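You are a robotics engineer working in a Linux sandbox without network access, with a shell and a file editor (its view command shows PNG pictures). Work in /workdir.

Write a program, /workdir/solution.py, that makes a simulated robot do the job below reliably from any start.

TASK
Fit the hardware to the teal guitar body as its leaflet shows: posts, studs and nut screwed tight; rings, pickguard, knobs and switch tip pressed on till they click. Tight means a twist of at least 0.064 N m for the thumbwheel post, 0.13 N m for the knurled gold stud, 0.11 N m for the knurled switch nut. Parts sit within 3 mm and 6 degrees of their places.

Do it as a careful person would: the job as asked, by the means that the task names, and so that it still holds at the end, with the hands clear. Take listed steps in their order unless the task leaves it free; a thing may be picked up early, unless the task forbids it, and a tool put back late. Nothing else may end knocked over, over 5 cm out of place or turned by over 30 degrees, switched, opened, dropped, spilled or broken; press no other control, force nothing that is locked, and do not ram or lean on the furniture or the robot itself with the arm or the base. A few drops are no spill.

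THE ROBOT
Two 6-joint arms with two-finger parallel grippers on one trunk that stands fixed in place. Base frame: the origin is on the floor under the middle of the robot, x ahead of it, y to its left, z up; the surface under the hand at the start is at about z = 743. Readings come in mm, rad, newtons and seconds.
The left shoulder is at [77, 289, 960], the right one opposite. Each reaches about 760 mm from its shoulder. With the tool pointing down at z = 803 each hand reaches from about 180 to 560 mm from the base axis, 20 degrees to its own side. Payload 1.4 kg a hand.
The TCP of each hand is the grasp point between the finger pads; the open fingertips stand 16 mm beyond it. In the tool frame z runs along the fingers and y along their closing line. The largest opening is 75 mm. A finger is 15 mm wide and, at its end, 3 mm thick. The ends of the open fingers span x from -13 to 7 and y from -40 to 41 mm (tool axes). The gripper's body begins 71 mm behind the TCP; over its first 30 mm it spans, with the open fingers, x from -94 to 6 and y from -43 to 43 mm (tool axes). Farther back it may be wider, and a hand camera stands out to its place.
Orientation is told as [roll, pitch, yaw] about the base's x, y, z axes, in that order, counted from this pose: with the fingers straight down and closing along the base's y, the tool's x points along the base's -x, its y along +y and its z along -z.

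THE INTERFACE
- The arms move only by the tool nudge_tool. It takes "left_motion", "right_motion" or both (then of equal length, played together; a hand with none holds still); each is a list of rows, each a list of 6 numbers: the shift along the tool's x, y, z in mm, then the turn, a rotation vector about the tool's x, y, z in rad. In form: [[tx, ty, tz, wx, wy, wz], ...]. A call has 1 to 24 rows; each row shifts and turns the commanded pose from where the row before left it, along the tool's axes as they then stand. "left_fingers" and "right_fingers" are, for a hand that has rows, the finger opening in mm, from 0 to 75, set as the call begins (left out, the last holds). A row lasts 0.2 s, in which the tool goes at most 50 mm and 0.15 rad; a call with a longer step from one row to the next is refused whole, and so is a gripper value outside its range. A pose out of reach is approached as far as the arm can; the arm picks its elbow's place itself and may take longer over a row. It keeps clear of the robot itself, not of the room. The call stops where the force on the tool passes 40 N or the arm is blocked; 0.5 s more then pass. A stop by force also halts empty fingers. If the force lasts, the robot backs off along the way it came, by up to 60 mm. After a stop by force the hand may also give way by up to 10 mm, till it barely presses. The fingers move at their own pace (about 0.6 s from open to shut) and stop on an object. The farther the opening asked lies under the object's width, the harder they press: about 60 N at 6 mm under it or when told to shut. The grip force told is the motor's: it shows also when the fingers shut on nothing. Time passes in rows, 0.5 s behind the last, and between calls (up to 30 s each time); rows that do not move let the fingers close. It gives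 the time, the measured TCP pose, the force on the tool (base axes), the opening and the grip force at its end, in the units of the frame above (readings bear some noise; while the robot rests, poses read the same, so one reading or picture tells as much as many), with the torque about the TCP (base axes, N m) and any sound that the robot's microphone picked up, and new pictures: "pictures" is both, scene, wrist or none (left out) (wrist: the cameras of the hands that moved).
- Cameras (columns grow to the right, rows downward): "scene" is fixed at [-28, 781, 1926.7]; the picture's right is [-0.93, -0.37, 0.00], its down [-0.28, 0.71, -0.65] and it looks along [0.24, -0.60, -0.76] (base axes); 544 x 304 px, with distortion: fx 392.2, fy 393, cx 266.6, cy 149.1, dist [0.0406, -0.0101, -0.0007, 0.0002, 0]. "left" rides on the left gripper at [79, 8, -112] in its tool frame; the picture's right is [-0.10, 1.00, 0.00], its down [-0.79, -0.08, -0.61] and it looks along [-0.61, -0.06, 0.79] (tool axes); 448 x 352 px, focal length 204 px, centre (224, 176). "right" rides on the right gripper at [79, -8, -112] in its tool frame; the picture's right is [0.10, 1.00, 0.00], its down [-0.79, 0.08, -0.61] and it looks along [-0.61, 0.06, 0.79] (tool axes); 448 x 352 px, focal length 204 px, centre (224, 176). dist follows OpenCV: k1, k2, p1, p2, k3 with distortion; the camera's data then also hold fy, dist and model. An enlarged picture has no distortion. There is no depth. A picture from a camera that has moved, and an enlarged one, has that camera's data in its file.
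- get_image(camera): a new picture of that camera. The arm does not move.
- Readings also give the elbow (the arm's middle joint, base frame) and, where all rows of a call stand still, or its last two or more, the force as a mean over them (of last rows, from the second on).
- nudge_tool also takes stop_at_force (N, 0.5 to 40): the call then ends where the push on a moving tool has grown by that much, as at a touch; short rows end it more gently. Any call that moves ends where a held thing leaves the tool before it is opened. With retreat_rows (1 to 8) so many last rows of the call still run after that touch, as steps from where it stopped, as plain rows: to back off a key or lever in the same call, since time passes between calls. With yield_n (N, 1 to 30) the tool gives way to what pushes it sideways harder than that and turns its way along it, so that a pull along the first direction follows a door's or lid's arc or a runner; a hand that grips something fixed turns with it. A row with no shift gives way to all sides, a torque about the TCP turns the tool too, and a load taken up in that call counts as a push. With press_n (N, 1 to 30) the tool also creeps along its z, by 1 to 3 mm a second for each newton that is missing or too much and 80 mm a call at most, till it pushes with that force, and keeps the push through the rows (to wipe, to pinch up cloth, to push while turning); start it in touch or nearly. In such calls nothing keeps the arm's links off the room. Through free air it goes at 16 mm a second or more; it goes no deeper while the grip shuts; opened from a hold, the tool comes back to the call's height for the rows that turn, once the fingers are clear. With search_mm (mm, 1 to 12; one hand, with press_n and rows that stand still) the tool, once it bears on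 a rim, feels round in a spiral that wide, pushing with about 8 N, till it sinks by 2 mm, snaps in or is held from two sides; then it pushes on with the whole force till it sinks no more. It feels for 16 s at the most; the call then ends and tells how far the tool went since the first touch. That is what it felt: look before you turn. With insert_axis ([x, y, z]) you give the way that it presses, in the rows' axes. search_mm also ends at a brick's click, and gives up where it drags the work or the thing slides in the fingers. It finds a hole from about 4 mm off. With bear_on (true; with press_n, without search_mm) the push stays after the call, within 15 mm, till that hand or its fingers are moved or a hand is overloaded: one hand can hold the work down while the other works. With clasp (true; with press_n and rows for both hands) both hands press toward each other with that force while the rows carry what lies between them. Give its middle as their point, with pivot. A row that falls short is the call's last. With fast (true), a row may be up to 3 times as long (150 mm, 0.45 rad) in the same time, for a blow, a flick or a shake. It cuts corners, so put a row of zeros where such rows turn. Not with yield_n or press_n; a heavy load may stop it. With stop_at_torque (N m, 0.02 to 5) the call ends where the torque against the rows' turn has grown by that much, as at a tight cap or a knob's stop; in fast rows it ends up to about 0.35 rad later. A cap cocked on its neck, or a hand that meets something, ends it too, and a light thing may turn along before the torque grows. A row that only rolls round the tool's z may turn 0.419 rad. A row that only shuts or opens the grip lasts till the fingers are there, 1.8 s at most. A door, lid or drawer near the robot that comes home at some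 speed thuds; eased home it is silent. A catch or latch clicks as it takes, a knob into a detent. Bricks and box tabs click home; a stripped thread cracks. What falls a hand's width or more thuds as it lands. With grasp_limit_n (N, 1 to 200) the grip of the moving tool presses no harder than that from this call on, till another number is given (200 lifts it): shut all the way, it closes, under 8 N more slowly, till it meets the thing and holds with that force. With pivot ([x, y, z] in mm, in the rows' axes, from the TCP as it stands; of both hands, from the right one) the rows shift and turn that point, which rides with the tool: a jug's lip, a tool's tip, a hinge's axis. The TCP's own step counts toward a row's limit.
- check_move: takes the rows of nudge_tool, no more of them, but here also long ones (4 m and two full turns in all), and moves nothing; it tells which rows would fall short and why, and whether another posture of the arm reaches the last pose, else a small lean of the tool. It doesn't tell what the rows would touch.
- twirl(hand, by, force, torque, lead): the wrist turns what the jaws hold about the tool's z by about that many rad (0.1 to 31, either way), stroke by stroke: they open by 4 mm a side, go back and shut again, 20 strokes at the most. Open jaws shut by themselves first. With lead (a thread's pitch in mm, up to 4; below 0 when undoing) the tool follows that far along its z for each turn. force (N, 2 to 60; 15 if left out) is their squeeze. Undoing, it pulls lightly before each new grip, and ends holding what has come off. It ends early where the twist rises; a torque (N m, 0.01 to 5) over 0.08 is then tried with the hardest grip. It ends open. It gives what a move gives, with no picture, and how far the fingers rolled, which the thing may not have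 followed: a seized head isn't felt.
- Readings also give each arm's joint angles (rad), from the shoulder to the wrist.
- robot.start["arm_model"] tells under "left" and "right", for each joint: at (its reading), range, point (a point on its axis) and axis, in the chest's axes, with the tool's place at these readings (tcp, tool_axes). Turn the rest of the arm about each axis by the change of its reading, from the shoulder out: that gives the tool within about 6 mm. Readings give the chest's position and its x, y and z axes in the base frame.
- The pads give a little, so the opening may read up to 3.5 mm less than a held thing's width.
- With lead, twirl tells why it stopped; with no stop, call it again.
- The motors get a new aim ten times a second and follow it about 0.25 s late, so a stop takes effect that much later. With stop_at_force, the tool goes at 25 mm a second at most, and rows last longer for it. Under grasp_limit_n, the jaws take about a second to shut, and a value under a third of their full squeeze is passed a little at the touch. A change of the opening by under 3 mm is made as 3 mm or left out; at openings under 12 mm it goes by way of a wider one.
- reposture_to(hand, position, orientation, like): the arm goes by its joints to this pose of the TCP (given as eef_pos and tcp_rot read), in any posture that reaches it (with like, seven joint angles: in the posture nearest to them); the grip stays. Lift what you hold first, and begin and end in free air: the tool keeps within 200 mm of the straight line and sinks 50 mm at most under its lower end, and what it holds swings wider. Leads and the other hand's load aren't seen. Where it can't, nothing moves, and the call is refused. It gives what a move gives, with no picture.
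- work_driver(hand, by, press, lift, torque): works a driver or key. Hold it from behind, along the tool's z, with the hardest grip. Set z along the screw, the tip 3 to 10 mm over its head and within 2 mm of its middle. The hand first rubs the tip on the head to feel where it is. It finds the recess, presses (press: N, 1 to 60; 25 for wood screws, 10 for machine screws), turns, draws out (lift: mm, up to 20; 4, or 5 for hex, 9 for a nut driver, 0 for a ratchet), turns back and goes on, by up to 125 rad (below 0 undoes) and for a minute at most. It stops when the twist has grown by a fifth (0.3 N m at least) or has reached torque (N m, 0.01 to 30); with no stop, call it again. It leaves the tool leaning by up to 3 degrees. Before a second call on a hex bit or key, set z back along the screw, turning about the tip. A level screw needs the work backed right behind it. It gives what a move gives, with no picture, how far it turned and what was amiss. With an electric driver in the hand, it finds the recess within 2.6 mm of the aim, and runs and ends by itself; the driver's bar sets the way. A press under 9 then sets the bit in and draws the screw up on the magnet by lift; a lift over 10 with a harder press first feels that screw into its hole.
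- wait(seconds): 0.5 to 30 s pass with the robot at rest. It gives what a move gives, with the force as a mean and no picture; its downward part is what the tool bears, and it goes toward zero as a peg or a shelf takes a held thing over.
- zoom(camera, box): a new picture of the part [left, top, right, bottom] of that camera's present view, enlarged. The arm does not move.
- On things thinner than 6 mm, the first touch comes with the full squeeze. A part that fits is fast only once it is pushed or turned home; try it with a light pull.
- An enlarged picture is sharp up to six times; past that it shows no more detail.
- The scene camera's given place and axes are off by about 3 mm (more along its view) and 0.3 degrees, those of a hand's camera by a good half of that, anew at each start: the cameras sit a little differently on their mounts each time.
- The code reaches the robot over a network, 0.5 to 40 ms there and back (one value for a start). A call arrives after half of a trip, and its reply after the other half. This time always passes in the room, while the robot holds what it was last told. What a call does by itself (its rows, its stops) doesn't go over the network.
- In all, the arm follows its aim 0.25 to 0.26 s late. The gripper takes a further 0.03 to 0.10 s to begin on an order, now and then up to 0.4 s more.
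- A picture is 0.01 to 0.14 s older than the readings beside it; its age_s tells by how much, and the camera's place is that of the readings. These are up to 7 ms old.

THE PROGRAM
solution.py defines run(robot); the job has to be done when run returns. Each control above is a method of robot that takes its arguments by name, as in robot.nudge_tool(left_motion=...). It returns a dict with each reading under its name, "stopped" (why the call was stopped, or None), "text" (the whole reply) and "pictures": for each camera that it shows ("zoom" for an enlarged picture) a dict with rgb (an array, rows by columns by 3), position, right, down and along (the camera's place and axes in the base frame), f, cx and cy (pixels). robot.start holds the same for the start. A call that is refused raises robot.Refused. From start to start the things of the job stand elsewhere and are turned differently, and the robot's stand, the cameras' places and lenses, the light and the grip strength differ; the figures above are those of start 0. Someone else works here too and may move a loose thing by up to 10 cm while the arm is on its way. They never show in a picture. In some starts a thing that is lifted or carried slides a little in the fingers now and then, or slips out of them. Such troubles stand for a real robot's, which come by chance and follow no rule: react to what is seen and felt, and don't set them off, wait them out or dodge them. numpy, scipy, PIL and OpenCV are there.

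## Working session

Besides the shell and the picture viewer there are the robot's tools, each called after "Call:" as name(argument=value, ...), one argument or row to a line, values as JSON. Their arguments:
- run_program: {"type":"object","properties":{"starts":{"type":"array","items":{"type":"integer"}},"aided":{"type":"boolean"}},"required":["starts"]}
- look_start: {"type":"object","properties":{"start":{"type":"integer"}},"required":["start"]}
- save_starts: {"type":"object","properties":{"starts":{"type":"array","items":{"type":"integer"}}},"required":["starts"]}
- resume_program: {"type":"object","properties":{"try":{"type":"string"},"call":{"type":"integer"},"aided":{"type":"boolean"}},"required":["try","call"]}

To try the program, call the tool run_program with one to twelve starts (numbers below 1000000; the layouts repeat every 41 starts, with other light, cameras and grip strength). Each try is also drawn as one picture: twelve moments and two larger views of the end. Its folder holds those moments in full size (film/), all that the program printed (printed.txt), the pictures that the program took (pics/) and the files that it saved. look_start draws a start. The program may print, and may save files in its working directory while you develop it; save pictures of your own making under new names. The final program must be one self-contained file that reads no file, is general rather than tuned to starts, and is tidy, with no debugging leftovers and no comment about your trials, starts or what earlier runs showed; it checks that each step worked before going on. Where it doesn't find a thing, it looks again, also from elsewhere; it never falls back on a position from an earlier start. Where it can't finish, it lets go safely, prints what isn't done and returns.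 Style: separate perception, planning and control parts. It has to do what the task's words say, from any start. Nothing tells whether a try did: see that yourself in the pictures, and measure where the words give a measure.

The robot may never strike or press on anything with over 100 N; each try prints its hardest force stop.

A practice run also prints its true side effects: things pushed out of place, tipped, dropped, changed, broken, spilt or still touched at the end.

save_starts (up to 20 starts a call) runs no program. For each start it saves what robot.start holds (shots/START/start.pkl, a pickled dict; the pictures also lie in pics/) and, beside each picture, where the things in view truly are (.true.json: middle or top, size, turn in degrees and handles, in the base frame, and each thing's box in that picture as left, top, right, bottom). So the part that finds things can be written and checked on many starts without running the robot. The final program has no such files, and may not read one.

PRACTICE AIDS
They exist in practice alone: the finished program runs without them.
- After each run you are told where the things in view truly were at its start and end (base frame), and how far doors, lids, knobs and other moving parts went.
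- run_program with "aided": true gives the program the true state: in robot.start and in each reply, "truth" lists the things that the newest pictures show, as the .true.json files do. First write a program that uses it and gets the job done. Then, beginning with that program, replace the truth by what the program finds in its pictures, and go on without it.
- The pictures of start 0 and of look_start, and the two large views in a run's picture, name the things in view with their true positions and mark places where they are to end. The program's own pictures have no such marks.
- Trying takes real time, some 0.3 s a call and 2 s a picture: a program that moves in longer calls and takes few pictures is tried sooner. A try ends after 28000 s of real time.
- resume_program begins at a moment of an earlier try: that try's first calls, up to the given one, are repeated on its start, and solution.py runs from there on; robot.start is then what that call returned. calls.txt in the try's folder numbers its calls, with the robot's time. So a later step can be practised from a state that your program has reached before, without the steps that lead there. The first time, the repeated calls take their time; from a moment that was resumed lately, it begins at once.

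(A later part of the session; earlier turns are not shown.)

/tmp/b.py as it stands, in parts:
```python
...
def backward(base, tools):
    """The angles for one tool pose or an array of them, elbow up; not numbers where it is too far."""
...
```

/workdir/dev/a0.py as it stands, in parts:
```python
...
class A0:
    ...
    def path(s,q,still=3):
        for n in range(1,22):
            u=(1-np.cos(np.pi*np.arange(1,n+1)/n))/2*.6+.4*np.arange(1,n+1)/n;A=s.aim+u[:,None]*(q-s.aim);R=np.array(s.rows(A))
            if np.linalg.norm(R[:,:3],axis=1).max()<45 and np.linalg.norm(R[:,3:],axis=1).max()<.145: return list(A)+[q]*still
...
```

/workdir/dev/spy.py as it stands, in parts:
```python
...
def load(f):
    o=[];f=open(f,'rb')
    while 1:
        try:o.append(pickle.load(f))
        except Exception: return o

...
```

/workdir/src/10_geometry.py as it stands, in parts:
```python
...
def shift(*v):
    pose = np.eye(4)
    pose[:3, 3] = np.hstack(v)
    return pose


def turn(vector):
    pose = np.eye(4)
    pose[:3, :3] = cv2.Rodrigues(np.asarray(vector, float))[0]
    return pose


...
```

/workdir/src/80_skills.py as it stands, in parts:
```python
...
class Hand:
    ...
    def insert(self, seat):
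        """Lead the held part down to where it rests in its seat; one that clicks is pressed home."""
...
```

Call:
run_program(
  starts=[250,86,127,168,209,291,332,373],
  aided=true,
)

```text
start 250: the program ran to its end; ended at 172 s after 160 calls; force stops 0; side effects: none; picture: runs/047_start250/film.png
truly, at the start (base frame, mm): cream humbucker middle [276.0, -595.0, 751.0], turned -176.0 degrees; silver humbucker middle [275.0, -392.0, 751.0], turned 87.0 degrees; black humbucker middle [299.0, -501.0, 751.0], turned -56.0 degrees; saddle bridge middle [320.0, 285.0, 746.0], turned 73.0 degrees; gold tailpiece middle [558.0, 189.0, 747.0], turned 101.0 degrees; round switch plate middle [646.0, -555.0, 741.0], turned 149.0 degrees; thumbwheel post middle [604.0, 105.0, 755.0], turned 96.0 degrees; thumbwheel post middle [478.0, 159.0, 755.0], turned 27.0 degrees; knurled gold stud middle [392.0, 362.0, 753.0], turned 88.0 degrees; knurled gold stud middle [334.0, 201.0, 753.0], turned 66.0 degrees; pickup ring middle [428.0, -428.0, 744.0], turned -97.0 degrees; pickup ring middle [433.0, -511.0, 744.0], turned -85.0 degrees; pickup ring middle [394.0, -587.0, 744.0], turned 101.0 degrees; cream pickguard middle [546.0, -466.0, 755.0], turned -90.0 degrees; amber volume knob middle [759.0, 118.0, 748.0], turned -143.0 degrees; amber volume knob middle [524.0, 301.0, 748.0], turned -159.0 degrees
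truly, at the end (base frame, mm): cream humbucker middle [276.0, -595.0, 751.0], turned -176.0 degrees; silver humbucker middle [275.0, -392.0, 751.0], turned 87.0 degrees; black humbucker middle [299.0, -501.0, 751.0], turned -56.0 degrees; saddle bridge middle [320.0, 285.0, 746.0], turned 73.0 degrees; gold tailpiece middle [558.0, 189.0, 747.0], turned 101.0 degrees; round switch plate middle [646.0, -555.0, 741.0], turned 149.0 degrees; thumbwheel post middle [604.0, 105.0, 755.0], turned 96.0 degrees; thumbwheel post middle [478.0, 159.0, 755.0], turned 27.0 degrees; knurled gold stud middle [392.0, 362.0, 753.0], turned 88.0 degrees; knurled gold stud middle [334.0, 201.0, 753.0], turned 66.0 degrees; pickup ring middle [428.0, -428.0, 744.0], turned -97.0 degrees; pickup ring middle [433.0, -511.0, 744.0], turned -85.0 degrees; pickup ring middle [394.0, -587.0, 744.0], turned 101.0 degrees; cream pickguard middle [546.0, -466.0, 755.0], turned -90.0 degrees; amber volume knob middle [759.0, 118.0, 748.0], turned -143.0 degrees; amber volume knob middle [524.0, 301.0, 748.0], turned -159.0 degrees

start 86: the program ran to its end; ended at 173 s after 157 calls; force stops 0; side effects: none; picture: runs/047_start86/film.png
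truly, at the start (base frame, mm): cream humbucker middle [276.0, -596.0, 751.0], turned -176.0 degrees; silver humbucker middle [275.0, -392.0, 751.0], turned 87.0 degrees; black humbucker middle [299.0, -502.0, 751.0], turned -56.0 degrees; saddle bridge middle [320.0, 284.0, 746.0], turned 73.0 degrees; gold tailpiece middle [558.0, 189.0, 747.0], turned 101.0 degrees; round switch plate middle [646.0, -556.0, 741.0], turned 149.0 degrees; thumbwheel post middle [604.0, 105.0, 755.0], turned 96.0 degrees; thumbwheel post middle [478.0, 159.0, 755.0], turned 27.0 degrees; knurled gold stud middle [392.0, 362.0, 753.0], turned 88.0 degrees; knurled gold stud middle [334.0, 201.0, 753.0], turned 66.0 degrees; pickup ring middle [428.0, -428.0, 744.0], turned -97.0 degrees; pickup ring middle [433.0, -511.0, 744.0], turned -85.0 degrees; pickup ring middle [394.0, -587.0, 744.0], turned 101.0 degrees; cream pickguard middle [545.0, -467.0, 755.0], turned -90.0 degrees; amber volume knob middle [759.0, 118.0, 748.0], turned -143.0 degrees; amber volume knob middle [524.0, 301.0, 748.0], turned -159.0 degrees
truly, at the end (base frame, mm): cream humbucker middle [276.0, -596.0, 751.0], turned -176.0 degrees; silver humbucker middle [275.0, -392.0, 751.0], turned 87.0 degrees; black humbucker middle [299.0, -502.0, 751.0], turned -56.0 degrees; saddle bridge middle [320.0, 284.0, 746.0], turned 73.0 degrees; gold tailpiece middle [558.0, 189.0, 747.0], turned 101.0 degrees; round switch plate middle [646.0, -556.0, 741.0], turned 149.0 degrees; thumbwheel post middle [604.0, 105.0, 755.0], turned 96.0 degrees; thumbwheel post middle [478.0, 159.0, 755.0], turned 27.0 degrees; knurled gold stud middle [392.0, 362.0, 753.0], turned 88.0 degrees; knurled gold stud middle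 [334.0, 201.0, 753.0], turned 66.0 degrees; pickup ring middle [428.0, -428.0, 744.0], turned -97.0 degrees; pickup ring middle [433.0, -511.0, 744.0], turned -85.0 degrees; pickup ring middle [394.0, -587.0, 744.0], turned 101.0 degrees; cream pickguard middle [545.0, -467.0, 755.0], turned -90.0 degrees; amber volume knob middle [759.0, 118.0, 748.0], turned -143.0 degrees; amber volume knob middle [524.0, 301.0, 748.0], turned -159.0 degrees

start 127: the program ran to its end; ended at 168 s after 157 calls; force stops 0; side effects: none; picture: runs/047_start127/film.png
truly, at the start (base frame, mm): cream humbucker middle [276.0, -596.0, 751.0], turned -176.0 degrees; silver humbucker middle [275.0, -392.0, 751.0], turned 87.0 degrees; black humbucker middle [299.0, -502.0, 751.0], turned -56.0 degrees; saddle bridge middle [320.0, 284.0, 746.0], turned 73.0 degrees; gold tailpiece middle [558.0, 189.0, 747.0], turned 101.0 degrees; round switch plate middle [646.0, -556.0, 741.0], turned 149.0 degrees; thumbwheel post middle [604.0, 105.0, 755.0], turned 96.0 degrees; thumbwheel post middle [478.0, 159.0, 755.0], turned 27.0 degrees; knurled gold stud middle [392.0, 362.0, 753.0], turned 88.0 degrees; knurled gold stud middle [334.0, 201.0, 753.0], turned 66.0 degrees; pickup ring middle [428.0, -428.0, 744.0], turned -97.0 degrees; pickup ring middle [433.0, -511.0, 744.0], turned -85.0 degrees; pickup ring middle [394.0, -587.0, 744.0], turned 101.0 degrees; cream pickguard middle [545.0, -467.0, 755.0], turned -90.0 degrees; amber volume knob middle [759.0, 118.0, 748.0], turned -143.0 degrees; amber volume knob middle [524.0, 301.0, 748.0], turned -159.0 degrees
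truly, at the end (base frame, mm): cream humbucker middle [276.0, -596.0, 751.0], turned -176.0 degrees; silver humbucker middle [275.0, -392.0, 751.0], turned 87.0 degrees; black humbucker middle [299.0, -502.0, 751.0], turned -56.0 degrees; saddle bridge middle [320.0, 284.0, 746.0], turned 73.0 degrees; gold tailpiece middle [558.0, 189.0, 747.0], turned 101.0 degrees; round switch plate middle [646.0, -556.0, 741.0], turned 149.0 degrees; thumbwheel post middle [604.0, 105.0, 755.0], turned 96.0 degrees; thumbwheel post middle [478.0, 159.0, 755.0], turned 27.0 degrees; knurled gold stud middle [392.0, 362.0, 753.0], turned 88.0 degrees; knurled gold stud middle [334.0, 201.0, 753.0], turned 66.0 degrees; pickup ring middle [428.0, -428.0, 744.0], turned -97.0 degrees; pickup ring middle [433.0, -511.0, 744.0], turned -85.0 degrees; pickup ring middle [394.0, -587.0, 744.0], turned 101.0 degrees; cream pickguard middle [545.0, -467.0, 755.0], turned -90.0 degrees; amber volume knob middle [759.0, 118.0, 748.0], turned -143.0 degrees; amber volume knob middle [524.0, 301.0, 748.0], turned -159.0 degrees

start 168: the program ran to its end; ended at 201 s after 187 calls; force stops 0; side effects: none; picture: runs/047_start168/film.png
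truly, at the start (base frame, mm): cream humbucker middle [276.0, -596.0, 751.0], turned -176.0 degrees; silver humbucker middle [275.0, -392.0, 751.0], turned 87.0 degrees; black humbucker middle [299.0, -502.0, 751.0], turned -56.0 degrees; saddle bridge middle [320.0, 284.0, 746.0], turned 73.0 degrees; gold tailpiece middle [558.0, 189.0, 747.0], turned 101.0 degrees; round switch plate middle [646.0, -556.0, 741.0], turned 149.0 degrees; thumbwheel post middle [604.0, 105.0, 755.0], turned 96.0 degrees; thumbwheel post middle [478.0, 159.0, 755.0], turned 27.0 degrees; knurled gold stud middle [392.0, 362.0, 753.0], turned 88.0 degrees; knurled gold stud middle [334.0, 201.0, 753.0], turned 66.0 degrees; pickup ring middle [428.0, -428.0, 744.0], turned -97.0 degrees; pickup ring middle [433.0, -511.0, 744.0], turned -85.0 degrees; pickup ring middle [394.0, -587.0, 744.0], turned 101.0 degrees; cream pickguard middle [545.0, -467.0, 755.0], turned -90.0 degrees; amber volume knob middle [759.0, 118.0, 748.0], turned -143.0 degrees; amber volume knob middle [524.0, 301.0, 748.0], turned -159.0 degrees
truly, at the end (base frame, mm): cream humbucker middle [276.0, -596.0, 751.0], turned -176.0 degrees; silver humbucker middle [275.0, -392.0, 751.0], turned 87.0 degrees; black humbucker middle [299.0, -502.0, 751.0], turned -56.0 degrees; saddle bridge middle [320.0, 284.0, 746.0], turned 73.0 degrees; gold tailpiece middle [558.0, 189.0, 747.0], turned 101.0 degrees; round switch plate middle [646.0, -556.0, 741.0], turned 149.0 degrees; thumbwheel post middle [604.0, 105.0, 755.0], turned 96.0 degrees; thumbwheel post middle [478.0, 159.0, 755.0], turned 27.0 degrees; knurled gold stud middle [334.0, 201.0, 753.0], turned 66.0 degrees; pickup ring middle [428.0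, -428.0, 744.0], turned -97.0 degrees; pickup ring middle [433.0, -511.0, 744.0], turned -85.0 degrees; pickup ring middle [394.0, -587.0, 744.0], turned 101.0 degrees; cream pickguard middle [545.0, -467.0, 755.0], turned -90.0 degrees; amber volume knob middle [741.0, 119.0, 748.0], turned -145.0 degrees; black tone knob middle [362.0, 121.0, 748.0], turned -149.0 degrees; knurled switch nut middle [219.0, 257.0, 743.0], turned -155.0 degrees

start 209: the program ran to its end; ended at 218 s after 210 calls; force stops 1, the hardest at 40 N; side effects: none; picture: runs/047_start209/film.png
truly, at the start (base frame, mm): cream humbucker middle [276.0, -596.0, 751.0], turned -176.0 degrees; silver humbucker middle [275.0, -392.0, 751.0], turned 87.0 degrees; black humbucker middle [299.0, -502.0, 751.0], turned -56.0 degrees; saddle bridge middle [320.0, 284.0, 746.0], turned 73.0 degrees; gold tailpiece middle [558.0, 189.0, 747.0], turned 101.0 degrees; round switch plate middle [646.0, -556.0, 741.0], turned 149.0 degrees; thumbwheel post middle [478.0, 159.0, 755.0], turned 27.0 degrees; knurled gold stud middle [392.0, 362.0, 753.0], turned 88.0 degrees; knurled gold stud middle [334.0, 201.0, 753.0], turned 66.0 degrees; pickup ring middle [428.0, -428.0, 744.0], turned -97.0 degrees; pickup ring middle [433.0, -511.0, 744.0], turned -85.0 degrees; pickup ring middle [394.0, -587.0, 744.0], turned 101.0 degrees; cream pickguard middle [545.0, -467.0, 755.0], turned -90.0 degrees; amber volume knob middle [759.0, 118.0, 748.0], turned -143.0 degrees; amber volume knob middle [524.0, 301.0, 748.0], turned -159.0 degrees; black tone knob middle [321.0, 346.0, 748.0], turned 8.0 degrees
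truly, at the end (base frame, mm): cream humbucker middle [276.0, -596.0, 751.0], turned -176.0 degrees; silver humbucker middle [275.0, -392.0, 751.0], turned 87.0 degrees; black humbucker middle [299.0, -502.0, 751.0], turned -56.0 degrees; saddle bridge middle [320.0, 284.0, 746.0], turned 73.0 degrees; gold tailpiece middle [558.0, 189.0, 747.0], turned 101.0 degrees; round switch plate middle [646.0, -556.0, 741.0], turned 149.0 degrees; thumbwheel post middle [604.0, 105.0, 755.0], turned 96.0 degrees; knurled gold stud middle [334.0, 201.0, 753.0], turned 66.0 degrees; pickup ring middle [428.0, -428.0, 744.0], turned -97.0 degrees; pickup ring middle [433.0, -511.0, 744.0], turned -85.0 degrees; pickup ring middle [394.0, -587.0, 744.0], turned 101.0 degrees; cream pickguard middle [545.0, -467.0, 755.0], turned -90.0 degrees; amber volume knob middle [759.0, 118.0, 748.0], turned -143.0 degrees; black tone knob middle [362.0, 121.0, 748.0], turned -149.0 degrees; guitar body leaflet middle [749.0, -190.0, 873.0], turned -107.0 degrees; teal guitar body middle [419.0, -146.0, 778.0], turned -90.0 degrees
Trying again: the left arm: stopped in row 1 (left hand): the force on the tool passed its limit at 40 N (the readings are from after the stop); the commanded pose is now the measured one.

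start 291: the program ran to its end; ended at 171 s after 160 calls; force stops 0; side effects: none; picture: runs/047_start291/film.png
truly, at the start (base frame, mm): cream humbucker middle [276.0, -596.0, 751.0], turned -176.0 degrees; silver humbucker middle [275.0, -392.0, 751.0], turned 87.0 degrees; black humbucker middle [299.0, -502.0, 751.0], turned -56.0 degrees; saddle bridge middle [320.0, 284.0, 746.0], turned 73.0 degrees; gold tailpiece middle [558.0, 189.0, 747.0], turned 101.0 degrees; round switch plate middle [646.0, -556.0, 741.0], turned 149.0 degrees; thumbwheel post middle [478.0, 159.0, 755.0], turned 27.0 degrees; knurled gold stud middle [392.0, 362.0, 753.0], turned 88.0 degrees; knurled gold stud middle [334.0, 201.0, 753.0], turned 66.0 degrees; pickup ring middle [428.0, -428.0, 744.0], turned -97.0 degrees; pickup ring middle [433.0, -511.0, 744.0], turned -85.0 degrees; pickup ring middle [394.0, -587.0, 744.0], turned 101.0 degrees; cream pickguard middle [545.0, -467.0, 755.0], turned -90.0 degrees; amber volume knob middle [759.0, 118.0, 748.0], turned -143.0 degrees; amber volume knob middle [524.0, 301.0, 748.0], turned -159.0 degrees; black tone knob middle [321.0, 346.0, 748.0], turned 8.0 degrees
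truly, at the end (base frame, mm): cream humbucker middle [276.0, -596.0, 751.0], turned -176.0 degrees; silver humbucker middle [275.0, -392.0, 751.0], turned 87.0 degrees; black humbucker middle [299.0, -502.0, 751.0], turned -56.0 degrees; saddle bridge middle [320.0, 284.0, 746.0], turned 73.0 degrees; gold tailpiece middle [558.0, 189.0, 747.0], turned 101.0 degrees; round switch plate middle [646.0, -556.0, 741.0], turned 149.0 degrees; thumbwheel post middle [604.0, 105.0, 755.0], turned 96.0 degrees; thumbwheel post middle [478.0, 159.0, 755.0], turned 27.0 degrees; knurled gold stud middle [392.0, 362.0, 753.0], turned 88.0 degrees; knurled gold stud middle [334.0, 201.0, 753.0], turned 66.0 degrees; pickup ring middle [428.0, -428.0, 744.0], turned -97.0 degrees; pickup ring middle [433.0, -511.0, 744.0], turned -85.0 degrees; pickup ring middle [394.0, -587.0, 744.0], turned 101.0 degrees; cream pickguard middle [545.0, -467.0, 755.0], turned -90.0 degrees; amber volume knob middle [759.0, 118.0, 748.0], turned -143.0 degrees; amber volume knob middle [524.0, 301.0, 748.0], turned -159.0 degrees

start 332: the program ran to its end; ended at 172 s after 161 calls; force stops 0; side effects: none; picture: runs/047_start332/film.png
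truly, at the start (base frame, mm): cream humbucker middle [276.0, -596.0, 751.0], turned -176.0 degrees; silver humbucker middle [275.0, -392.0, 751.0], turned 87.0 degrees; black humbucker middle [299.0, -502.0, 751.0], turned -56.0 degrees; saddle bridge middle [320.0, 284.0, 746.0], turned 73.0 degrees; gold tailpiece middle [558.0, 189.0, 747.0], turned 101.0 degrees; round switch plate middle [646.0, -556.0, 741.0], turned 149.0 degrees; thumbwheel post middle [478.0, 159.0, 755.0], turned 27.0 degrees; knurled gold stud middle [392.0, 362.0, 753.0], turned 88.0 degrees; knurled gold stud middle [334.0, 201.0, 753.0], turned 66.0 degrees; pickup ring middle [428.0, -428.0, 744.0], turned -97.0 degrees; pickup ring middle [433.0, -511.0, 744.0], turned -85.0 degrees; pickup ring middle [394.0, -587.0, 744.0], turned 101.0 degrees; cream pickguard middle [545.0, -467.0, 755.0], turned -90.0 degrees; amber volume knob middle [759.0, 118.0, 748.0], turned -143.0 degrees; amber volume knob middle [524.0, 301.0, 748.0], turned -159.0 degrees; black tone knob middle [321.0, 346.0, 748.0], turned 8.0 degrees
truly, at the end (base frame, mm): cream humbucker middle [276.0, -596.0, 751.0], turned -176.0 degrees; silver humbucker middle [275.0, -392.0, 751.0], turned 87.0 degrees; black humbucker middle [299.0, -502.0, 751.0], turned -56.0 degrees; saddle bridge middle [320.0, 284.0, 746.0], turned 73.0 degrees; gold tailpiece middle [558.0, 189.0, 747.0], turned 101.0 degrees; round switch plate middle [646.0, -556.0, 741.0], turned 149.0 degrees; thumbwheel post middle [604.0, 105.0, 755.0], turned 96.0 degrees; thumbwheel post middle [478.0, 159.0, 755.0], turned 27.0 degrees; knurled gold stud middle [392.0, 362.0, 753.0], turned 88.0 degrees; knurled gold stud middle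 [334.0, 201.0, 753.0], turned 66.0 degrees; pickup ring middle [428.0, -428.0, 744.0], turned -97.0 degrees; pickup ring middle [433.0, -511.0, 744.0], turned -85.0 degrees; pickup ring middle [394.0, -587.0, 744.0], turned 101.0 degrees; cream pickguard middle [545.0, -467.0, 755.0], turned -90.0 degrees; amber volume knob middle [759.0, 118.0, 748.0], turned -143.0 degrees; amber volume knob middle [524.0, 301.0, 748.0], turned -159.0 degrees

start 373: the program ran to its end; ended at 168 s after 154 calls; force stops 0; side effects: none; picture: runs/047_start373/film.png
truly, at the start (base frame, mm): cream humbucker middle [276.0, -596.0, 751.0], turned -176.0 degrees; silver humbucker middle [275.0, -392.0, 751.0], turned 87.0 degrees; black humbucker middle [299.0, -502.0, 751.0], turned -56.0 degrees; saddle bridge middle [320.0, 284.0, 746.0], turned 73.0 degrees; gold tailpiece middle [558.0, 189.0, 747.0], turned 101.0 degrees; round switch plate middle [646.0, -556.0, 741.0], turned 149.0 degrees; thumbwheel post middle [478.0, 159.0, 755.0], turned 27.0 degrees; knurled gold stud middle [392.0, 362.0, 753.0], turned 88.0 degrees; knurled gold stud middle [334.0, 201.0, 753.0], turned 66.0 degrees; pickup ring middle [428.0, -428.0, 744.0], turned -97.0 degrees; pickup ring middle [433.0, -511.0, 744.0], turned -85.0 degrees; pickup ring middle [394.0, -587.0, 744.0], turned 101.0 degrees; cream pickguard middle [545.0, -467.0, 755.0], turned -90.0 degrees; amber volume knob middle [759.0, 118.0, 748.0], turned -143.0 degrees; amber volume knob middle [524.0, 301.0, 748.0], turned -159.0 degrees; black tone knob middle [321.0, 346.0, 748.0], turned 8.0 degrees
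truly, at the end (base frame, mm): cream humbucker middle [276.0, -596.0, 751.0], turned -176.0 degrees; silver humbucker middle [275.0, -392.0, 751.0], turned 87.0 degrees; black humbucker middle [299.0, -502.0, 751.0], turned -56.0 degrees; saddle bridge middle [320.0, 284.0, 746.0], turned 73.0 degrees; gold tailpiece middle [558.0, 189.0, 747.0], turned 101.0 degrees; round switch plate middle [646.0, -556.0, 741.0], turned 149.0 degrees; thumbwheel post middle [604.0, 105.0, 755.0], turned 96.0 degrees; thumbwheel post middle [478.0, 159.0, 755.0], turned 27.0 degrees; knurled gold stud middle [392.0, 362.0, 753.0], turned 88.0 degrees; knurled gold stud middle [334.0, 201.0, 753.0], turned 66.0 degrees; pickup ring middle [428.0, -428.0, 744.0], turned -97.0 degrees; pickup ring middle [433.0, -511.0, 744.0], turned -85.0 degrees; pickup ring middle [394.0, -587.0, 744.0], turned 101.0 degrees; cream pickguard middle [545.0, -467.0, 755.0], turned -90.0 degrees; amber volume knob middle [759.0, 118.0, 748.0], turned -143.0 degrees; amber volume knob middle [524.0, 301.0, 748.0], turned -159.0 degrees
```

```bash
cd /workdir; for s in 250 168 209; do echo "### $s"; grep -A70 "===== 16" runs/047_start$s/notes.txt | grep -v "attitude" | cut -c1-230 | head -48; done | head -c 14000
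```

```text
### 250
[139 119s] ===== 16 amber knob
[139 119s] nip 13.12 0.96 0.08 r 720.48 clear 5.2 [-0.24  1.55  0.41  0.24 -0.02  0.02]
[146 159s]   part sup 0.94 hue 0.72 merit 0.9 moved [ 4.27 -5.15  2.7 ] lean 0.0 z 738.42
[146 159s] nip 18.39 0.96 0.3 r 725.96 clear 5.07 [-0.25  1.54  0.41  0.25 -0.02  0.02]
[147 162s]    settle 0 [ 0.23 -0.08 -4.18 -0.07  0.21  0.21] 1.06
[148 162s]    settle 1 [-1.5   0.64 -2.97  0.25  0.42  0.04] 1.12
[149 163s]    settle 2 [ 3.66 -1.13  8.25 -0.47 -0.86  0.28] 2.85
[150 164s]    settle 3 [ 1.37 -0.25  2.95 -0.04 -0.27  0.1 ] 1.02
[151 165s]    settle 4 [-0.58  0.29 -1.12  0.1   0.24  0.1 ] 0.44
[152 165s]   part sup 0.91 hue 0.72 merit 0.87 moved [ 0.16 -0.86  0.55] lean 0.0 z 738.97
[152 165s]  take 15.46 [-0.42 -0.57 -0.57] [-3.4  0.6  1.1]
[153 166s]    settle 0 [ 0.34 -1.43  3.16 -0.13 -0.32 -0.19] 4.11
[154 167s]    settle 1 [-2.21  0.36 -9.64  0.07  0.2   0.25] 12.18
[155 168s]    settle 2 [ 1.13 -0.56  3.6  -0.13 -0.54  0.25] 4.61
[156 168s]    settle 3 [ 1.06 -0.12  2.21 -0.04 -0.57  0.33] 2.89
[157 169s]    settle 4 [-0.21  0.1  -0.12 -0.08 -0.21  0.43] 0.26
[158 169s]   part sup 0.87 hue 0.72 merit 0.84 moved [-0.19 -0.18  0.35] lean 0.01 z 739.32
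[158 169s]  take 0 [-0.39 -0.09  0.23] [-1.1 -0.2  0.1]
[158 169s] CRASH Traceback (most recent call last):
  File "/workdir/dev/steps.py", line 68, in drop_loop
  File "/workdir/src/90_job.py", line 50, in persist
  File "/workdir/dev/steps.py", line 65, in get
  File "/workdir/src/90_job.py", line 175, in fetch
  File "/workdir/src/90_job.py", line 187, in draw_nearer
  File "/workdir/src/80_skills.py", line 193, in draw_nearer
  File "/workdir/src/80_skills.py", line 150, in tow
NameError: name 'truth' is not defined

[160 172s] CHECKPOINT done 16 160
[160 172s] LIES [([759.0, 118.0, 748.0], 0, -143.0, [740.0, 755.0]), ([524.0, 301.0, 748.0], 0, -159.0, [740.0, 755.0])]
[160 172s] real 350 cpu 69 {'zoom': (81, 30), 'reposture_to': (29, 16), 'nudge_tool': (41, 74), 'get_image': (9, 5)}
### 168
[139 118s] ===== 16 amber knob
[139 118s] nip inf 0.7 -0.1 r 722.89 clear 45.83 [-0.24   nan   nan   nan -0.02  0.02]
[139 118s] drag amber knob 11.68 [-25.1    6.78   0.  ] tilt 0.96 side -0.82 [ 0.02  0.1  15.71]
[145 158s]   part sup 0.89 hue 1.0 merit 0.89 moved [ 2.47 -7.18  2.34] lean 0.0 z 738.77
[145 158s] drag amber knob 11.92 [-25.04   7.     0.  ] tilt 0.96 side 0.82 [-0.   -0.   15.57]
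[150 168s]   part sup 0.93 hue 0.8 merit 0.93 moved [-1.03 -0.05 -0.13] lean 0.0 z 738.64
[152 173s]  dragged [ 3.8 -0.4  3.2] [-20.34   3.65   8.61]
[166 183s]   assigned amber knob 0.94 [742.66 108.38 744.93] 0.01
[166 183s] nip 9.38 0.89 0.14 r 709.04 clear 7.43 [-0.25  1.52  0.42  0.34 -0.02  0.03]
[169 187s]   part sup 0.94 hue 0.4 merit 0.73 moved [-0.14 -2.21  2.22] lean 0.0 z 739.43
[169 187s] nip 9.81 0.89 0.16 r 709.51 clear 7.36 [-0.25  1.51  0.42  0.34 -0.02  0.03]
[170 189s]    settle 0 [ 0.56  0.66 -2.45  0.38  0.11  0.16] 0.77
[171 189s]   part sup 0.92 hue 0.72 merit 0.88 moved [ 0.06  0.51 -0.06] lean 0.0 z 739.37
[171 189s]  take 15.26 [ 0.62  1.16 -2.51] [ 1.  -0.5  0.3]
[172 190s]    settle 0 [-2.69  1.16 -6.61  0.13  0.7   0.21] 8.57
[173 191s]    settle 1 [ 1.22 -0.29  3.87 -0.09 -0.09  0.05] 4.93
[174 192s]    settle 2 [ 0.97 -0.21  3.02 -0.07 -0.03  0.04] 3.86
[175 193s]    settle 3 [-0.44  0.08 -2.15 -0.17  0.26  0.22] 2.72
[176 193s]    settle 4 [ 1.36 -0.14  2.73 -0.   -0.19 -0.01] 3.57
[178 194s]   part sup 0.78 hue 0.72 merit 0.74 moved [ 1.62 -0.11 -1.08] lean 0.05 z 738.29
[178 194s]  take 0 [1.44 0.04 1.35] [ 1.9 -1.6 -1.5]
[178 194s]    settle 0 [ 1.44  0.04  1.35 -0.25  0.07  0.33] 2.03
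[179 195s]    settle 1 [-0.05  0.04  0.36 -0.    0.47 -0.05] 0.5
[180 195s]   part sup 0.82 hue 0.72 merit 0.78 moved [ 0.09 -0.08 -0.17] lean 0.08 z 738.13
[180 195s]  take 0 [-14.93   4.19   0.73] [ 4.6 -0.4 -1. ]
[180 195s]    settle 0 [-14.93   4.19   0.73   1.21   4.6   -0.  ] 12.14
[181 196s]    settle 1 [-1.32  0.33 -3.66 -0.1  -0.03 -0.  ] 4.69
[182 196s]    settle 2 [ 1.39 -0.35  2.74 -0.2  -0.65 -0.08] 3.61
[183 197s]    settle 3 [-2.6   0.76 -6.39  0.06  0.34 -0.06] 8.26
[184 198s]    settle 4 [-0.29  0.22 -0.31 -0.09 -0.24 -0.01] 0.49
[185 198s]   part sup 0.76 hue 0.72 merit 0.72 moved [ 0.13 -0.09  0.19] lean 0.11 z 738.34
[185 198s]  take 0 [-5.77  1.66  0.09] [-3.5  0.3  0.6]
[185 198s] CRASH Traceback (most recent call last):
  File "/workdir/dev/steps.py", line 68, in drop_loop
  File "/workdir/src/90_job.py", line 50, in persist
  File "/workdir/dev/steps.py", line 65, in get
  File "/workdir/src/90_job.py", line 175, in fetch
  File "/workdir/src/90_job.py", line 187, in draw_nearer
  File "/workdir/src/80_skills.py", line 193, in draw_nearer
  File "/workdir/src/80_skills.py", line 150, in tow
NameError: name 'truth' is not defined

[187 201s] CHECKPOINT done 16 187
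[187 201s] LIES [([741.0, 119.0, 748.0], 0, -145.0, [740.0, 755.0]), ([524.0, 301.0, 748.0], 0, -159.0, [740.0, 755.0])]
[187 201s] real 379 cpu 75 {'zoom': (94, 36), 'reposture_to': (32, 17), 'nudge_tool': (51, 86), 'get_image': (10, 6)}
### 209
[137 116s] ===== 16 amber knob
[137 116s] nip 13.53 0.96 0.14 r 721.28 clear 5.93 [-0.24  1.55  0.39  0.26 -0.02  0.03]
[143 156s]   part sup 0.92 hue 0.72 merit 0.88 moved [ 2.46 -8.43  2.05] lean 0.0 z 738.12
[143 156s] nip 15.78 0.97 0.22 r 725.88 clear 5.44 [-0.25  1.55  0.4   0.24 -0.02  0.03]
[144 158s]    settle 0 [ 0.79 -0.66  1.6  -0.16 -0.39 -0.15] 0.68
[145 158s]   part sup 0.9 hue 0.72 merit 0.86 moved [ 0.59 -0.16  0.79] lean 0.0 z 738.91
[145 158s]  take 15.49 [ 1.38 -0.82  2.39] [-0.7  0.7  0. ]
[146 159s]    settle 0 [ 0.21  1.32 -0.27 -0.13 -0.24  0.31] 1.09
[147 160s]    settle 1 [ 0.98 -0.27  1.09 -0.21 -0.65 -0.36] 1.61
[148 161s]    settle 2 [ -7.83   2.2  -16.44   0.47   1.83  -0.34] 21.49
[149 161s]    settle 3 [ -4.07   1.15 -13.11   0.1    0.53  -0.34] 16.7
[150 162s]    settle 4 [ -4.34   1.22 -10.33   0.13   0.63  -0.34] 13.37
[152 163s]   part sup 0.81 hue 0.72 merit 0.78 moved [-2.4   0.61 -0.75] lean 0.08 z 738.18
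[152 163s]  take 0 [-16.83   4.6   -9.28] [-0.7 -0.2 -0.4]
[152 163s]    settle 0 [-16.83   4.6   -9.28   1.65   4.67  -0.27] 17.87
[153 164s]    settle 1 [ 4.86 -1.77  4.58 -0.66 -1.77  0.19] 7.02
[154 164s]    settle 2 [ 0.11  0.65  2.13  0.31 -0.41 -0.02] 2.73
[155 165s]    settle 3 [ 0.47 -0.51  0.49 -0.27 -0.47  0.16] 0.85
[156 165s]   part sup 0.77 hue 0.72 merit 0.74 moved [ 2.39 -0.56 -2.15] lean 0.11 z 736.05
[156 165s]  take 0 [-5.62  1.31 -1.39] [-1.5  1.6  0. ]
[156 165s]    settle 0 [-5.62  1.31 -1.39  0.07  1.3   0.19] 4.8
[157 166s]    settle 1 [-1.47  0.51  0.42  0.06 -0.01 -0.1 ] 1.31
[158 167s]    settle 2 [-2.72  0.68 -6.59 -0.02  0.33  0.05] 8.52
[159 168s]    >> nudge_tool {'stopped': 'stopped in row 1 (left hand): the force on the tool passed its limit at 40 N (the readings are from after the stop); the commanded pose is now the measured one', 'stopped in row 1 (left han
[159 168s] TROUBLE the left arm: stopped in row 1 (left hand): the force on the tool passed its limit at 40 N (the readings are from after the stop); the commanded pose is now the measured one [('get', 65), ('fetch', 175), ('draw_
[168 184s] body again 0.92 [-0.64  1.83 -0.1   0.15  0.25  0.02]
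[181 194s]   assigned amber knob 0.84 [759.44 107.87 745.33] 0.01
[181 194s] nip 17.73 0.96 0.28 r 725.35 clear 5.09 [-0.24  1.54  0.41  0.24 -0.02  0.03]
[184 198s]   crept [-0.99  1.09 -2.44]
[186 199s]   part sup 0.91 hue 0.72 merit 0.87 moved [-0.12 -3.7   0.64] lean 0.0 z 738.24
[186 199s] nip 16.25 0.97 0.24 r 726.22 clear 5.44 [-0.25  1.55  0.41  0.23 -0.02  0.03]
[187 201s]    settle 0 [-0.84  0.8  -5.14  0.15  0.17 -0.03] 1.41
[188 202s]    settle 1 [-1.2   0.29 -0.51  0.11  0.41 -0.2 ] 0.66
[189 202s]   part sup 0.9 hue 0.72 merit 0.86 moved [0.34 0.76 0.84] lean 0.0 z 739.08
[189 202s]  take 15.49 [-0.86  1.04  0.33] [-2.5  1.5  1.1]
[190 203s]    settle 0 [-3.78  1.76 -8.98  0.28  0.76  0.19] 11.68
[191 204s]    settle 1 [ -5.23   1.39 -13.56   0.22   1.02  -0.01] 17.46
[192 205s]    settle 2 [-3.94  1.3  -9.63  0.38  0.56 -0.2 ] 12.46
[193 206s]    settle 3 [10.46 -3.68 25.26 -1.13 -3.5  -0.22] 32.74
[194 206s]    settle 4 [ 7.04 -2.51 16.01 -0.82 -2.51 -0.17] 20.85
[196 207s]   crept [ 1.02 -0.46  1.97]
[198 208s]   part sup 0.89 hue 0.72 merit 0.85 moved [-3.92  1.34 -2.3 ] lean 0.0 z 736.78
[198 208s]  take 0 [ -8.63   2.3  -21.34] [-1.6   0.47  0.95]
[198 208s]    settle 0 [ -8.63   2.3  -21.34   0.14   0.79  -0.12] 27.55
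[199 209s]    settle 1 [ -8.08   2.37 -20.24   0.31   0.53  -0.28] 26.12
[200 210s]    settle 2 [-1.58  0.42 -4.24 -0.38 -1.42 -0.19] 5.48
[201 211s]    settle 3 [ 0.01 -0.02  4.19 -0.47 -1.72 -0.19] 5.29
[202 211s]    settle 4 [ 2.05 -0.59  4.   -0.62 -2.29 -0.19] 5.36
```

```bash
cd /workdir && cat > dev/d151.py <<'E'
import sys; sys.path.insert(0,'/workdir/dev')
from spy import *
np.set_printoptions(precision=0,suppress=True,linewidth=200)
base=np.array([60,300,959.9])
for s,a,b in ((209,139,160),(209,186,200),(250,146,158)):
    C=load(f'runs/047_start{s}/calls.pkl');cmd=None;prev=None;print('##',s)
    for n,name,kw,dt,r in C:
        if name=='reposture_to' and kw['hand']=='left':
            cmd=shift(kw['position']);cmd[:3,:3]=Rotation.from_euler('xyz',kw['orientation']).as_matrix();cmd=cmd@DOWN
        elif name=='nudge_tool' and 'left_motion' in kw:
            for row in kw['left_motion']:
                T=turn(row[3:]);T[:3,3]=row[:3];cmd=cmd@T
        elif name!='wait': continue
        q=np.array(r['left_joint angles']);m=np.array([-q[0],q[1],q[3],q[4],q[5]-np.pi/2,q[6]])
        if a<=n<=b:
            aim=backward(base,cmd);print(n,name[:5],len(kw.get('left_motion',[])),'t %.1f'%r['t'],'aim',aim[:4]*1e3,'mot',m[:4]*1e3,'lead',(aim-m)[:4]*1e3,'z',r['left_eef_pos'][2],'F',np.array(r['left_contact_force']))
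E
python dev/d151.py | head -c 9000; for s in 86 127 291 332 373; do echo "## $s"; grep -A70 "===== 16" runs/047_start$s/notes.txt | grep "nip\|settle\|take" | cut -c1-75 | awk '{printf "%s |", $0} END {print ""}' | sed 's/\[[0-9]* [0-9]*s\]//g; s/  */ /g' | head -c 1300; done
```

```text
## 209
140 nudge 13 t 152.1 aim [ 83. 901. 951. 744.] mot [ 86. 888. 958. 752.] lead [-3. 13. -7. -8.] z 889.3 F [1. 1. 0.]
141 nudge 13 t 155.2 aim [-245. 1465.  410.  325.] mot [-239. 1487.  328.  374.] lead [ -6. -22.  82. -49.] z 805.4 F [-1.  0.  1.]
142 repos 0 t 155.9 aim [-245. 1465.  410.  325.] mot [-241. 1482.  379.  347.] lead [ -4. -17.  31. -22.] z 792.5 F [ 2. -0. -0.]
144 nudge 4 t 157.6 aim [-255. 1516.  434.  247.] mot [-251. 1515.  414.  265.] lead [ -4.   1.  20. -18.] z 769.3 F [-1.  1.  0.]
146 nudge 3 t 158.8 aim [-255. 1546.  427.  221.] mot [-253. 1560.  372.  258.] lead [ -2. -14.  55. -37.] z 756.9 F [-2.  2.  1.]
147 nudge 1 t 159.7 aim [-253. 1553.  374.  265.] mot [-253. 1566.  361.  272.] lead [  0. -13.  13.  -7.] z 755.5 F [-4.  2.  0.]
148 nudge 1 t 160.6 aim [-253. 1558.  364.  254.] mot [-251. 1573.  309.  272.] lead [ -2. -15.  55. -18.] z 772.6 F [-3.  1.  2.]
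149 nudge 1 t 161.3 aim [-251. 1567.  351.  285.] mot [-251. 1583.  284.  311.] lead [ -0. -16.  67. -26.] z 769.2 F [-1.  1.  1.]
150 nudge 1 t 162.1 aim [-251. 1577.  332.  281.] mot [-251. 1593.  276.  305.] lead [ -0. -16.  56. -24.] z 767.0 F [-2.  0.  0.]
151 nudge 1 t 162.8 aim [-251. 1587.  313.  299.] mot [-251. 1607.  251.  319.] lead [ -0. -20.  62. -20.] z 765.4 F [-1. -0. -0.]
153 nudge 1 t 163.8 aim [-251. 1601.  254.  462.] mot [-251. 1560.  316.  421.] lead [ -0.  41. -62.  41.] z 753.8 F [-3.  1.  2.]
154 nudge 1 t 164.5 aim [-252. 1554.  316.  381.] mot [-248. 1560.  326.  380.] lead [ -4.  -6. -10.   1.] z 755.8 F [ 2. -1. -2.]
155 nudge 1 t 165.3 aim [-248. 1554.  304.  401.] mot [-248. 1557.  321.  393.] lead [  0.  -3. -17.   8.] z 758.0 F [-2.  2.  0.]
157 nudge 1 t 166.1 aim [-248. 1549.  296.  445.] mot [-250. 1557.  316.  422.] lead [  2.  -8. -20.  23.] z 755.7 F [-1. -0. -0.]
158 nudge 1 t 167.2 aim [-250. 1551.  295.  446.] mot [-250. 1546.  311.  431.] lead [ -0.   5. -16.  15.] z 764.1 F [-2.  1.  1.]
159 nudge 1 t 168.4 aim [-250. 1540.  338.  416.] mot [-251. 1550.  342.  403.] lead [  1. -10.  -4.  13.] z 752.8 F [-1.  0.  1.]
160 nudge 3 t 169.6 aim [-250. 1537.  335.  418.] mot [-253. 1548.  305.  422.] lead [  3. -11.  30.  -4.] z 765.9 F [-2.  1.  1.]
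## 209
187 nudge 5 t 200.9 aim [-257. 1509.  430.  244.] mot [-253. 1501.  422.  260.] lead [ -4.   8.   8. -16.] z 775.7 F [-2.  1.  1.]
188 nudge 1 t 201.7 aim [-253. 1494.  449.  236.] mot [-253. 1504.  438.  237.] lead [ -0. -10.  11.  -1.] z 771.2 F [-2.  2.  1.]
190 nudge 4 t 203.1 aim [-242. 1552.  391.  244.] mot [-246. 1571.  328.  274.] lead [  4. -19.  63. -30.] z 765.0 F [-2.  0.  1.]
191 nudge 1 t 204.0 aim [-246. 1564.  358.  276.] mot [-246. 1585.  284.  300.] lead [ -0. -21.  74. -24.] z 769.4 F [-2.  0.  2.]
192 nudge 1 t 204.8 aim [-246. 1578.  329.  286.] mot [-248. 1595.  274.  307.] lead [  2. -17.  55. -21.] z 766.3 F [-2.  0.  1.]
193 nudge 1 t 205.5 aim [-248. 1588.  309.  308.] mot [-250. 1639.  269.  344.] lead [  2. -51.  40. -36.] z 732.6 F [ 1.  0. -2.]
194 nudge 1 t 206.2 aim [-250. 1632.  254.  371.] mot [-251. 1606.  309.  316.] lead [  1.  26. -55.  55.] z 742.6 F [ 2. -2. -1.]
195 nudge 1 t 207.0 aim [-251. 1599.  254.  335.] mot [-251. 1574.  293.  316.] lead [ -0.  25. -39.  19.] z 769.7 F [-1.  0.  2.]
197 wait 0 t 208.0 aim [-251. 1599.  254.  335.] mot [-251. 1567.  291.  311.] lead [ -0.  32. -37.  24.] z 777.4 F [-2.  1.  1.]
199 nudge 1 t 208.8 aim [-251. 1560.  352.  299.] mot [-251. 1580.  271.  326.] lead [ -0. -20.  81. -27.] z 775.5 F [-2.  0.  2.]
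200 nudge 1 t 209.8 aim [-251. 1573.  331.  311.] mot [-251. 1607.  253.  353.] lead [ -0. -34.  78. -42.] z 758.6 F [ 1. -0.  0.]
## 250
147 nudge 6 t 161.6 aim [-252. 1507.  430.  258.] mot [-250. 1477.  468.  250.] lead [ -2.  30. -38.   8.] z 776.2 F [-2.  1.  2.]
148 nudge 1 t 162.3 aim [-249. 1498.  467.  236.] mot [-248. 1499.  429.  260.] lead [ -1.  -1.  38. -24.] z 774.7 F [ 2. -0.  0.]
149 nudge 1 t 163.1 aim [-248. 1492.  446.  261.] mot [-246. 1497.  459.  257.] lead [ -2.  -5. -13.   4.] z 764.1 F [-5.  1.  1.]
150 nudge 1 t 163.9 aim [-246. 1491.  428.  268.] mot [-246. 1492.  452.  253.] lead [  0.  -1. -24.  15.] z 770.8 F [-0.  0. -0.]
151 nudge 1 t 164.7 aim [-246. 1486.  435.  254.] mot [-246. 1494.  443.  255.] lead [ 0. -8. -8. -1.] z 772.7 F [-3.  1.  1.]
153 nudge 4 t 166.1 aim [-254. 1555.  386.  263.] mot [-250. 1564.  368.  271.] lead [-4. -9. 18. -8.] z 754.1 F [-4.  1.  1.]
154 nudge 1 t 167.0 aim [-250. 1558.  348.  285.] mot [-248. 1564.  325.  304.] lead [ -2.  -6.  23. -19.] z 766.6 F [-4.  2.  1.]
155 nudge 1 t 167.8 aim [-248. 1559.  359.  276.] mot [-248. 1569.  360.  278.] lead [  0. -10.  -1.  -2.] z 753.5 F [ 2. -1. -2.]
156 nudge 1 t 168.5 aim [-248. 1561.  342.  289.] mot [-248. 1571.  349.  288.] lead [  0. -10.  -7.   1.] z 755.4 F [ 0. -0. -2.]
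157 nudge 1 t 169.2 aim [-247. 1562.  339.  286.] mot [-246. 1571.  342.  288.] lead [-1. -9. -3. -2.] z 756.5 F [-1. -0.  0.]
## 86
 nip 16.75 0.97 0.16 r 723.32 clear 3.76 [-0.25 1.55 0.41 0.24 | nip 19.56 0.97 0.26 r 725.82 clear 3.61 [-0.25 1.54 0.41 0.24 | settle 0 [-0.73 0.89 -3. 0.05 0.24 -0.05] 0.95 | take 15.48 [-0.02 0.52 -2.12] [-2.6 0.7 0.7] | settle 0 [-1.62 1.17 -7.37 -0.01 0.74 0.25] 9.35 | settle 1 [ 2.72 -0.59 5.23 0.11 0.15 -0.3 ] 6.88 | settle 2 [ 1.93 -0.62 4.31 -0.04 0.42 -0.17] 5.61 | settle 3 [ 1.57 -0.48 3.81 0.03 0.52 -0.2 ] 4.93 | settle 4 [ 1.02 -0.32 2.62 0.07 0.65 -0.2 ] 3.39 | take 0 [-0.8 -0.07 -2.94] [ 2.4 0.4 -0.7] | settle 0 [-0.8 -0.07 -2.94 0.21 1.14 -0.2 ] 3.77 | settle 1 [ 0.58 -0.06 -0.15 0.15 0.81 -0.06] 0.6 | take 0 [-0.12 -0.04 -1. ] [-4.5 1.2 1.5] |
## 127
 nip 20.14 0.97 0.32 r 727.2 clear 4.25 [-0.24 1.54 0.41 0.24 | nip 16.2 0.97 0.24 r 726.18 clear 5.44 [-0.25 1.54 0.41 0.23 | settle 0 [ 1.38 -0.18 0.02 0.01 -0.17 0.07] 0.7 | take 15.49 [1.49 0.1 0.32] [-2.4 0.7 0.8] | settle 0 [-0.09 0.38 -6.43 0.03 0.51 0.18] 8.05 | settle 1 [ 1.08 -0.41 -0.01 0.18 0.51 -0.2 ] 0.92 | take 0 [ 0.66 -0.83 -1. ] [ 3.4 0. -0.3] | settle 0 [ 0.66 -0.83 -1. 0.18 0.51 -0.2 ] 1.51 | settle 1 [ 1.1 -1.06 2.3 -0.08 0.8 0.12] 3.12 | settle 2 [-1.25 1.1 -3.17 0.75 1.3 0.07] 4.21 | settle 3 [ 0.9 -0.29 0.33 0.22 1.13 0.22] 0.98 | take 0 [0.96 0.37 0.51] [ 6.2 -1.9 0.1] |
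## 291
 nip 13.92 0.96 0.16 r 721.46 clear 5.8 [-0.24 1.54 0.41 0.25 | nip 17.26 0.96 0.32 r 726.2 clear 7.14 [-0.25 1.54 0.42 0.24 | settle 0 [-0.75 0.91 1.72 -0.11 -0.22 -0.09] 0.74 | take 15.46 [-1.47 0.64 1.6 ] [-0.1 -0.1 -0.4] | settle 0 [-1.98 0.53 -7.58 -0.18 0.48 0.1 ] 9.6 | settle 1 [-1.02 0.22 -3.75 0.15 0.33 -0.33] 4.76 | settle 2 [-1.24 0.28 -4.29 0.17 0.39 -0.33] 5.45 | settle 3 [-1.57 0.38 -5.02 0.21 0.53 -0.33] 6.4 | settle 4 [-0.96 0.2 -2.5 0.19 0.47 -0.33] 3.22 | take 0 [ 2.45 -0.6 2.85] [ 1.3 -0.9 0.4] | settle 0 [ 2.45 -0.6 2.85 -0.01 -0.18 -0.32] 4.05 | settle 1 [-0.46 0.06 -0.41 0.1 0.81 -0.21] 0.72 | take 0 [-0.43 -0.02 -0.14] [ 0.1 -0.9 0.6] |
## 332
 nip 11.97 0.96 0.1 r 720.27 clear 7.09 [-0.24 1.55 0.39 0.26 | nip 16.25 0.97 0.24 r 726.19 clear 5.44 [-0.25 1.55 0.41 0.24 | settle 0 [ 2.22 -0.32 4.41 -0.12 -0.79 -0.01] 1.61 | settle 1 [-3.89 0.19 -6.63 -0.06 0.77 -0.14] 2.58 | settle 2 [-0.28 -0.46 -5.56 -0.06 -0.53 -0.38] 1.44 | settle 3 [-2.54 0.6 -6.9 -0.07 0.25 0.06] 2.17 | settle 4 [-1.59 0.41 -4.53 -0.08 -0.03 0.01] 1.4 | take 15.49 [-3.05 0.96 -6.59] [-1.8 0.1 0.6] | settle 0 [-3.05 0.96 -6.59 -0.03 0.23 0.03] 2.3 | settle 1 [ 2.45 -1.36 8.3 -0.24 -1.17 -0.52] 2.56 | settle 2 [ 0.26 0.41 3.29 -0.08 -0.22 0.12] 0.86 | take 15.49 [1.11 0.08 3.48] [ 2.5 -1.2 -2. ] | settle 0 [-3.06 0.98 -7.25 0.27 1.01 -0.01] 9.4 | settle 1 [ 2.25 -0.63 5.01 -0.18 -0.11 0.08] 6.52 | settle 2 [-0.19 0.24 -0.14 0.21 0.56 -0.05] 0.39 | take 0 [-0.93 0.46 -0.88] [ 5.4 -0.9 -2.5] |
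## 373
 nip 16.58 0.96 0.26 r 725.22 clear 5.74 [-0.24 1.55 0.4 0.25 | nip 17.89 0.96 0.3 r 726.16 clear 5.62 [-0.25 1.54 0.4 0.25 | settle 0 [ 0.24 -0.19 3.16 -0.12 -0.2 0. ] 0.81 | take 15.46 [ 0.48 -0.64 4.69] [ 1.9 -0.1 -1.3] | settle 0 [-2.9 1.08 -8.99 0.21 0.88 -0.11] 11.5 | settle 1 [-1.98 0.44 -4.94 0.1 0.74 -0.21] 6.37 | settle 2 [ 2.26 -0.61 3.54 -0.02 -0.34 -0.34] 4.79 | settle 3 [-0.1 -0.05 0.14 0.15 0.44 -0.33] 0.29 | take 0 [-0.87 -0.17 -0.77] [ 4.9 -1. -0.7] |
```

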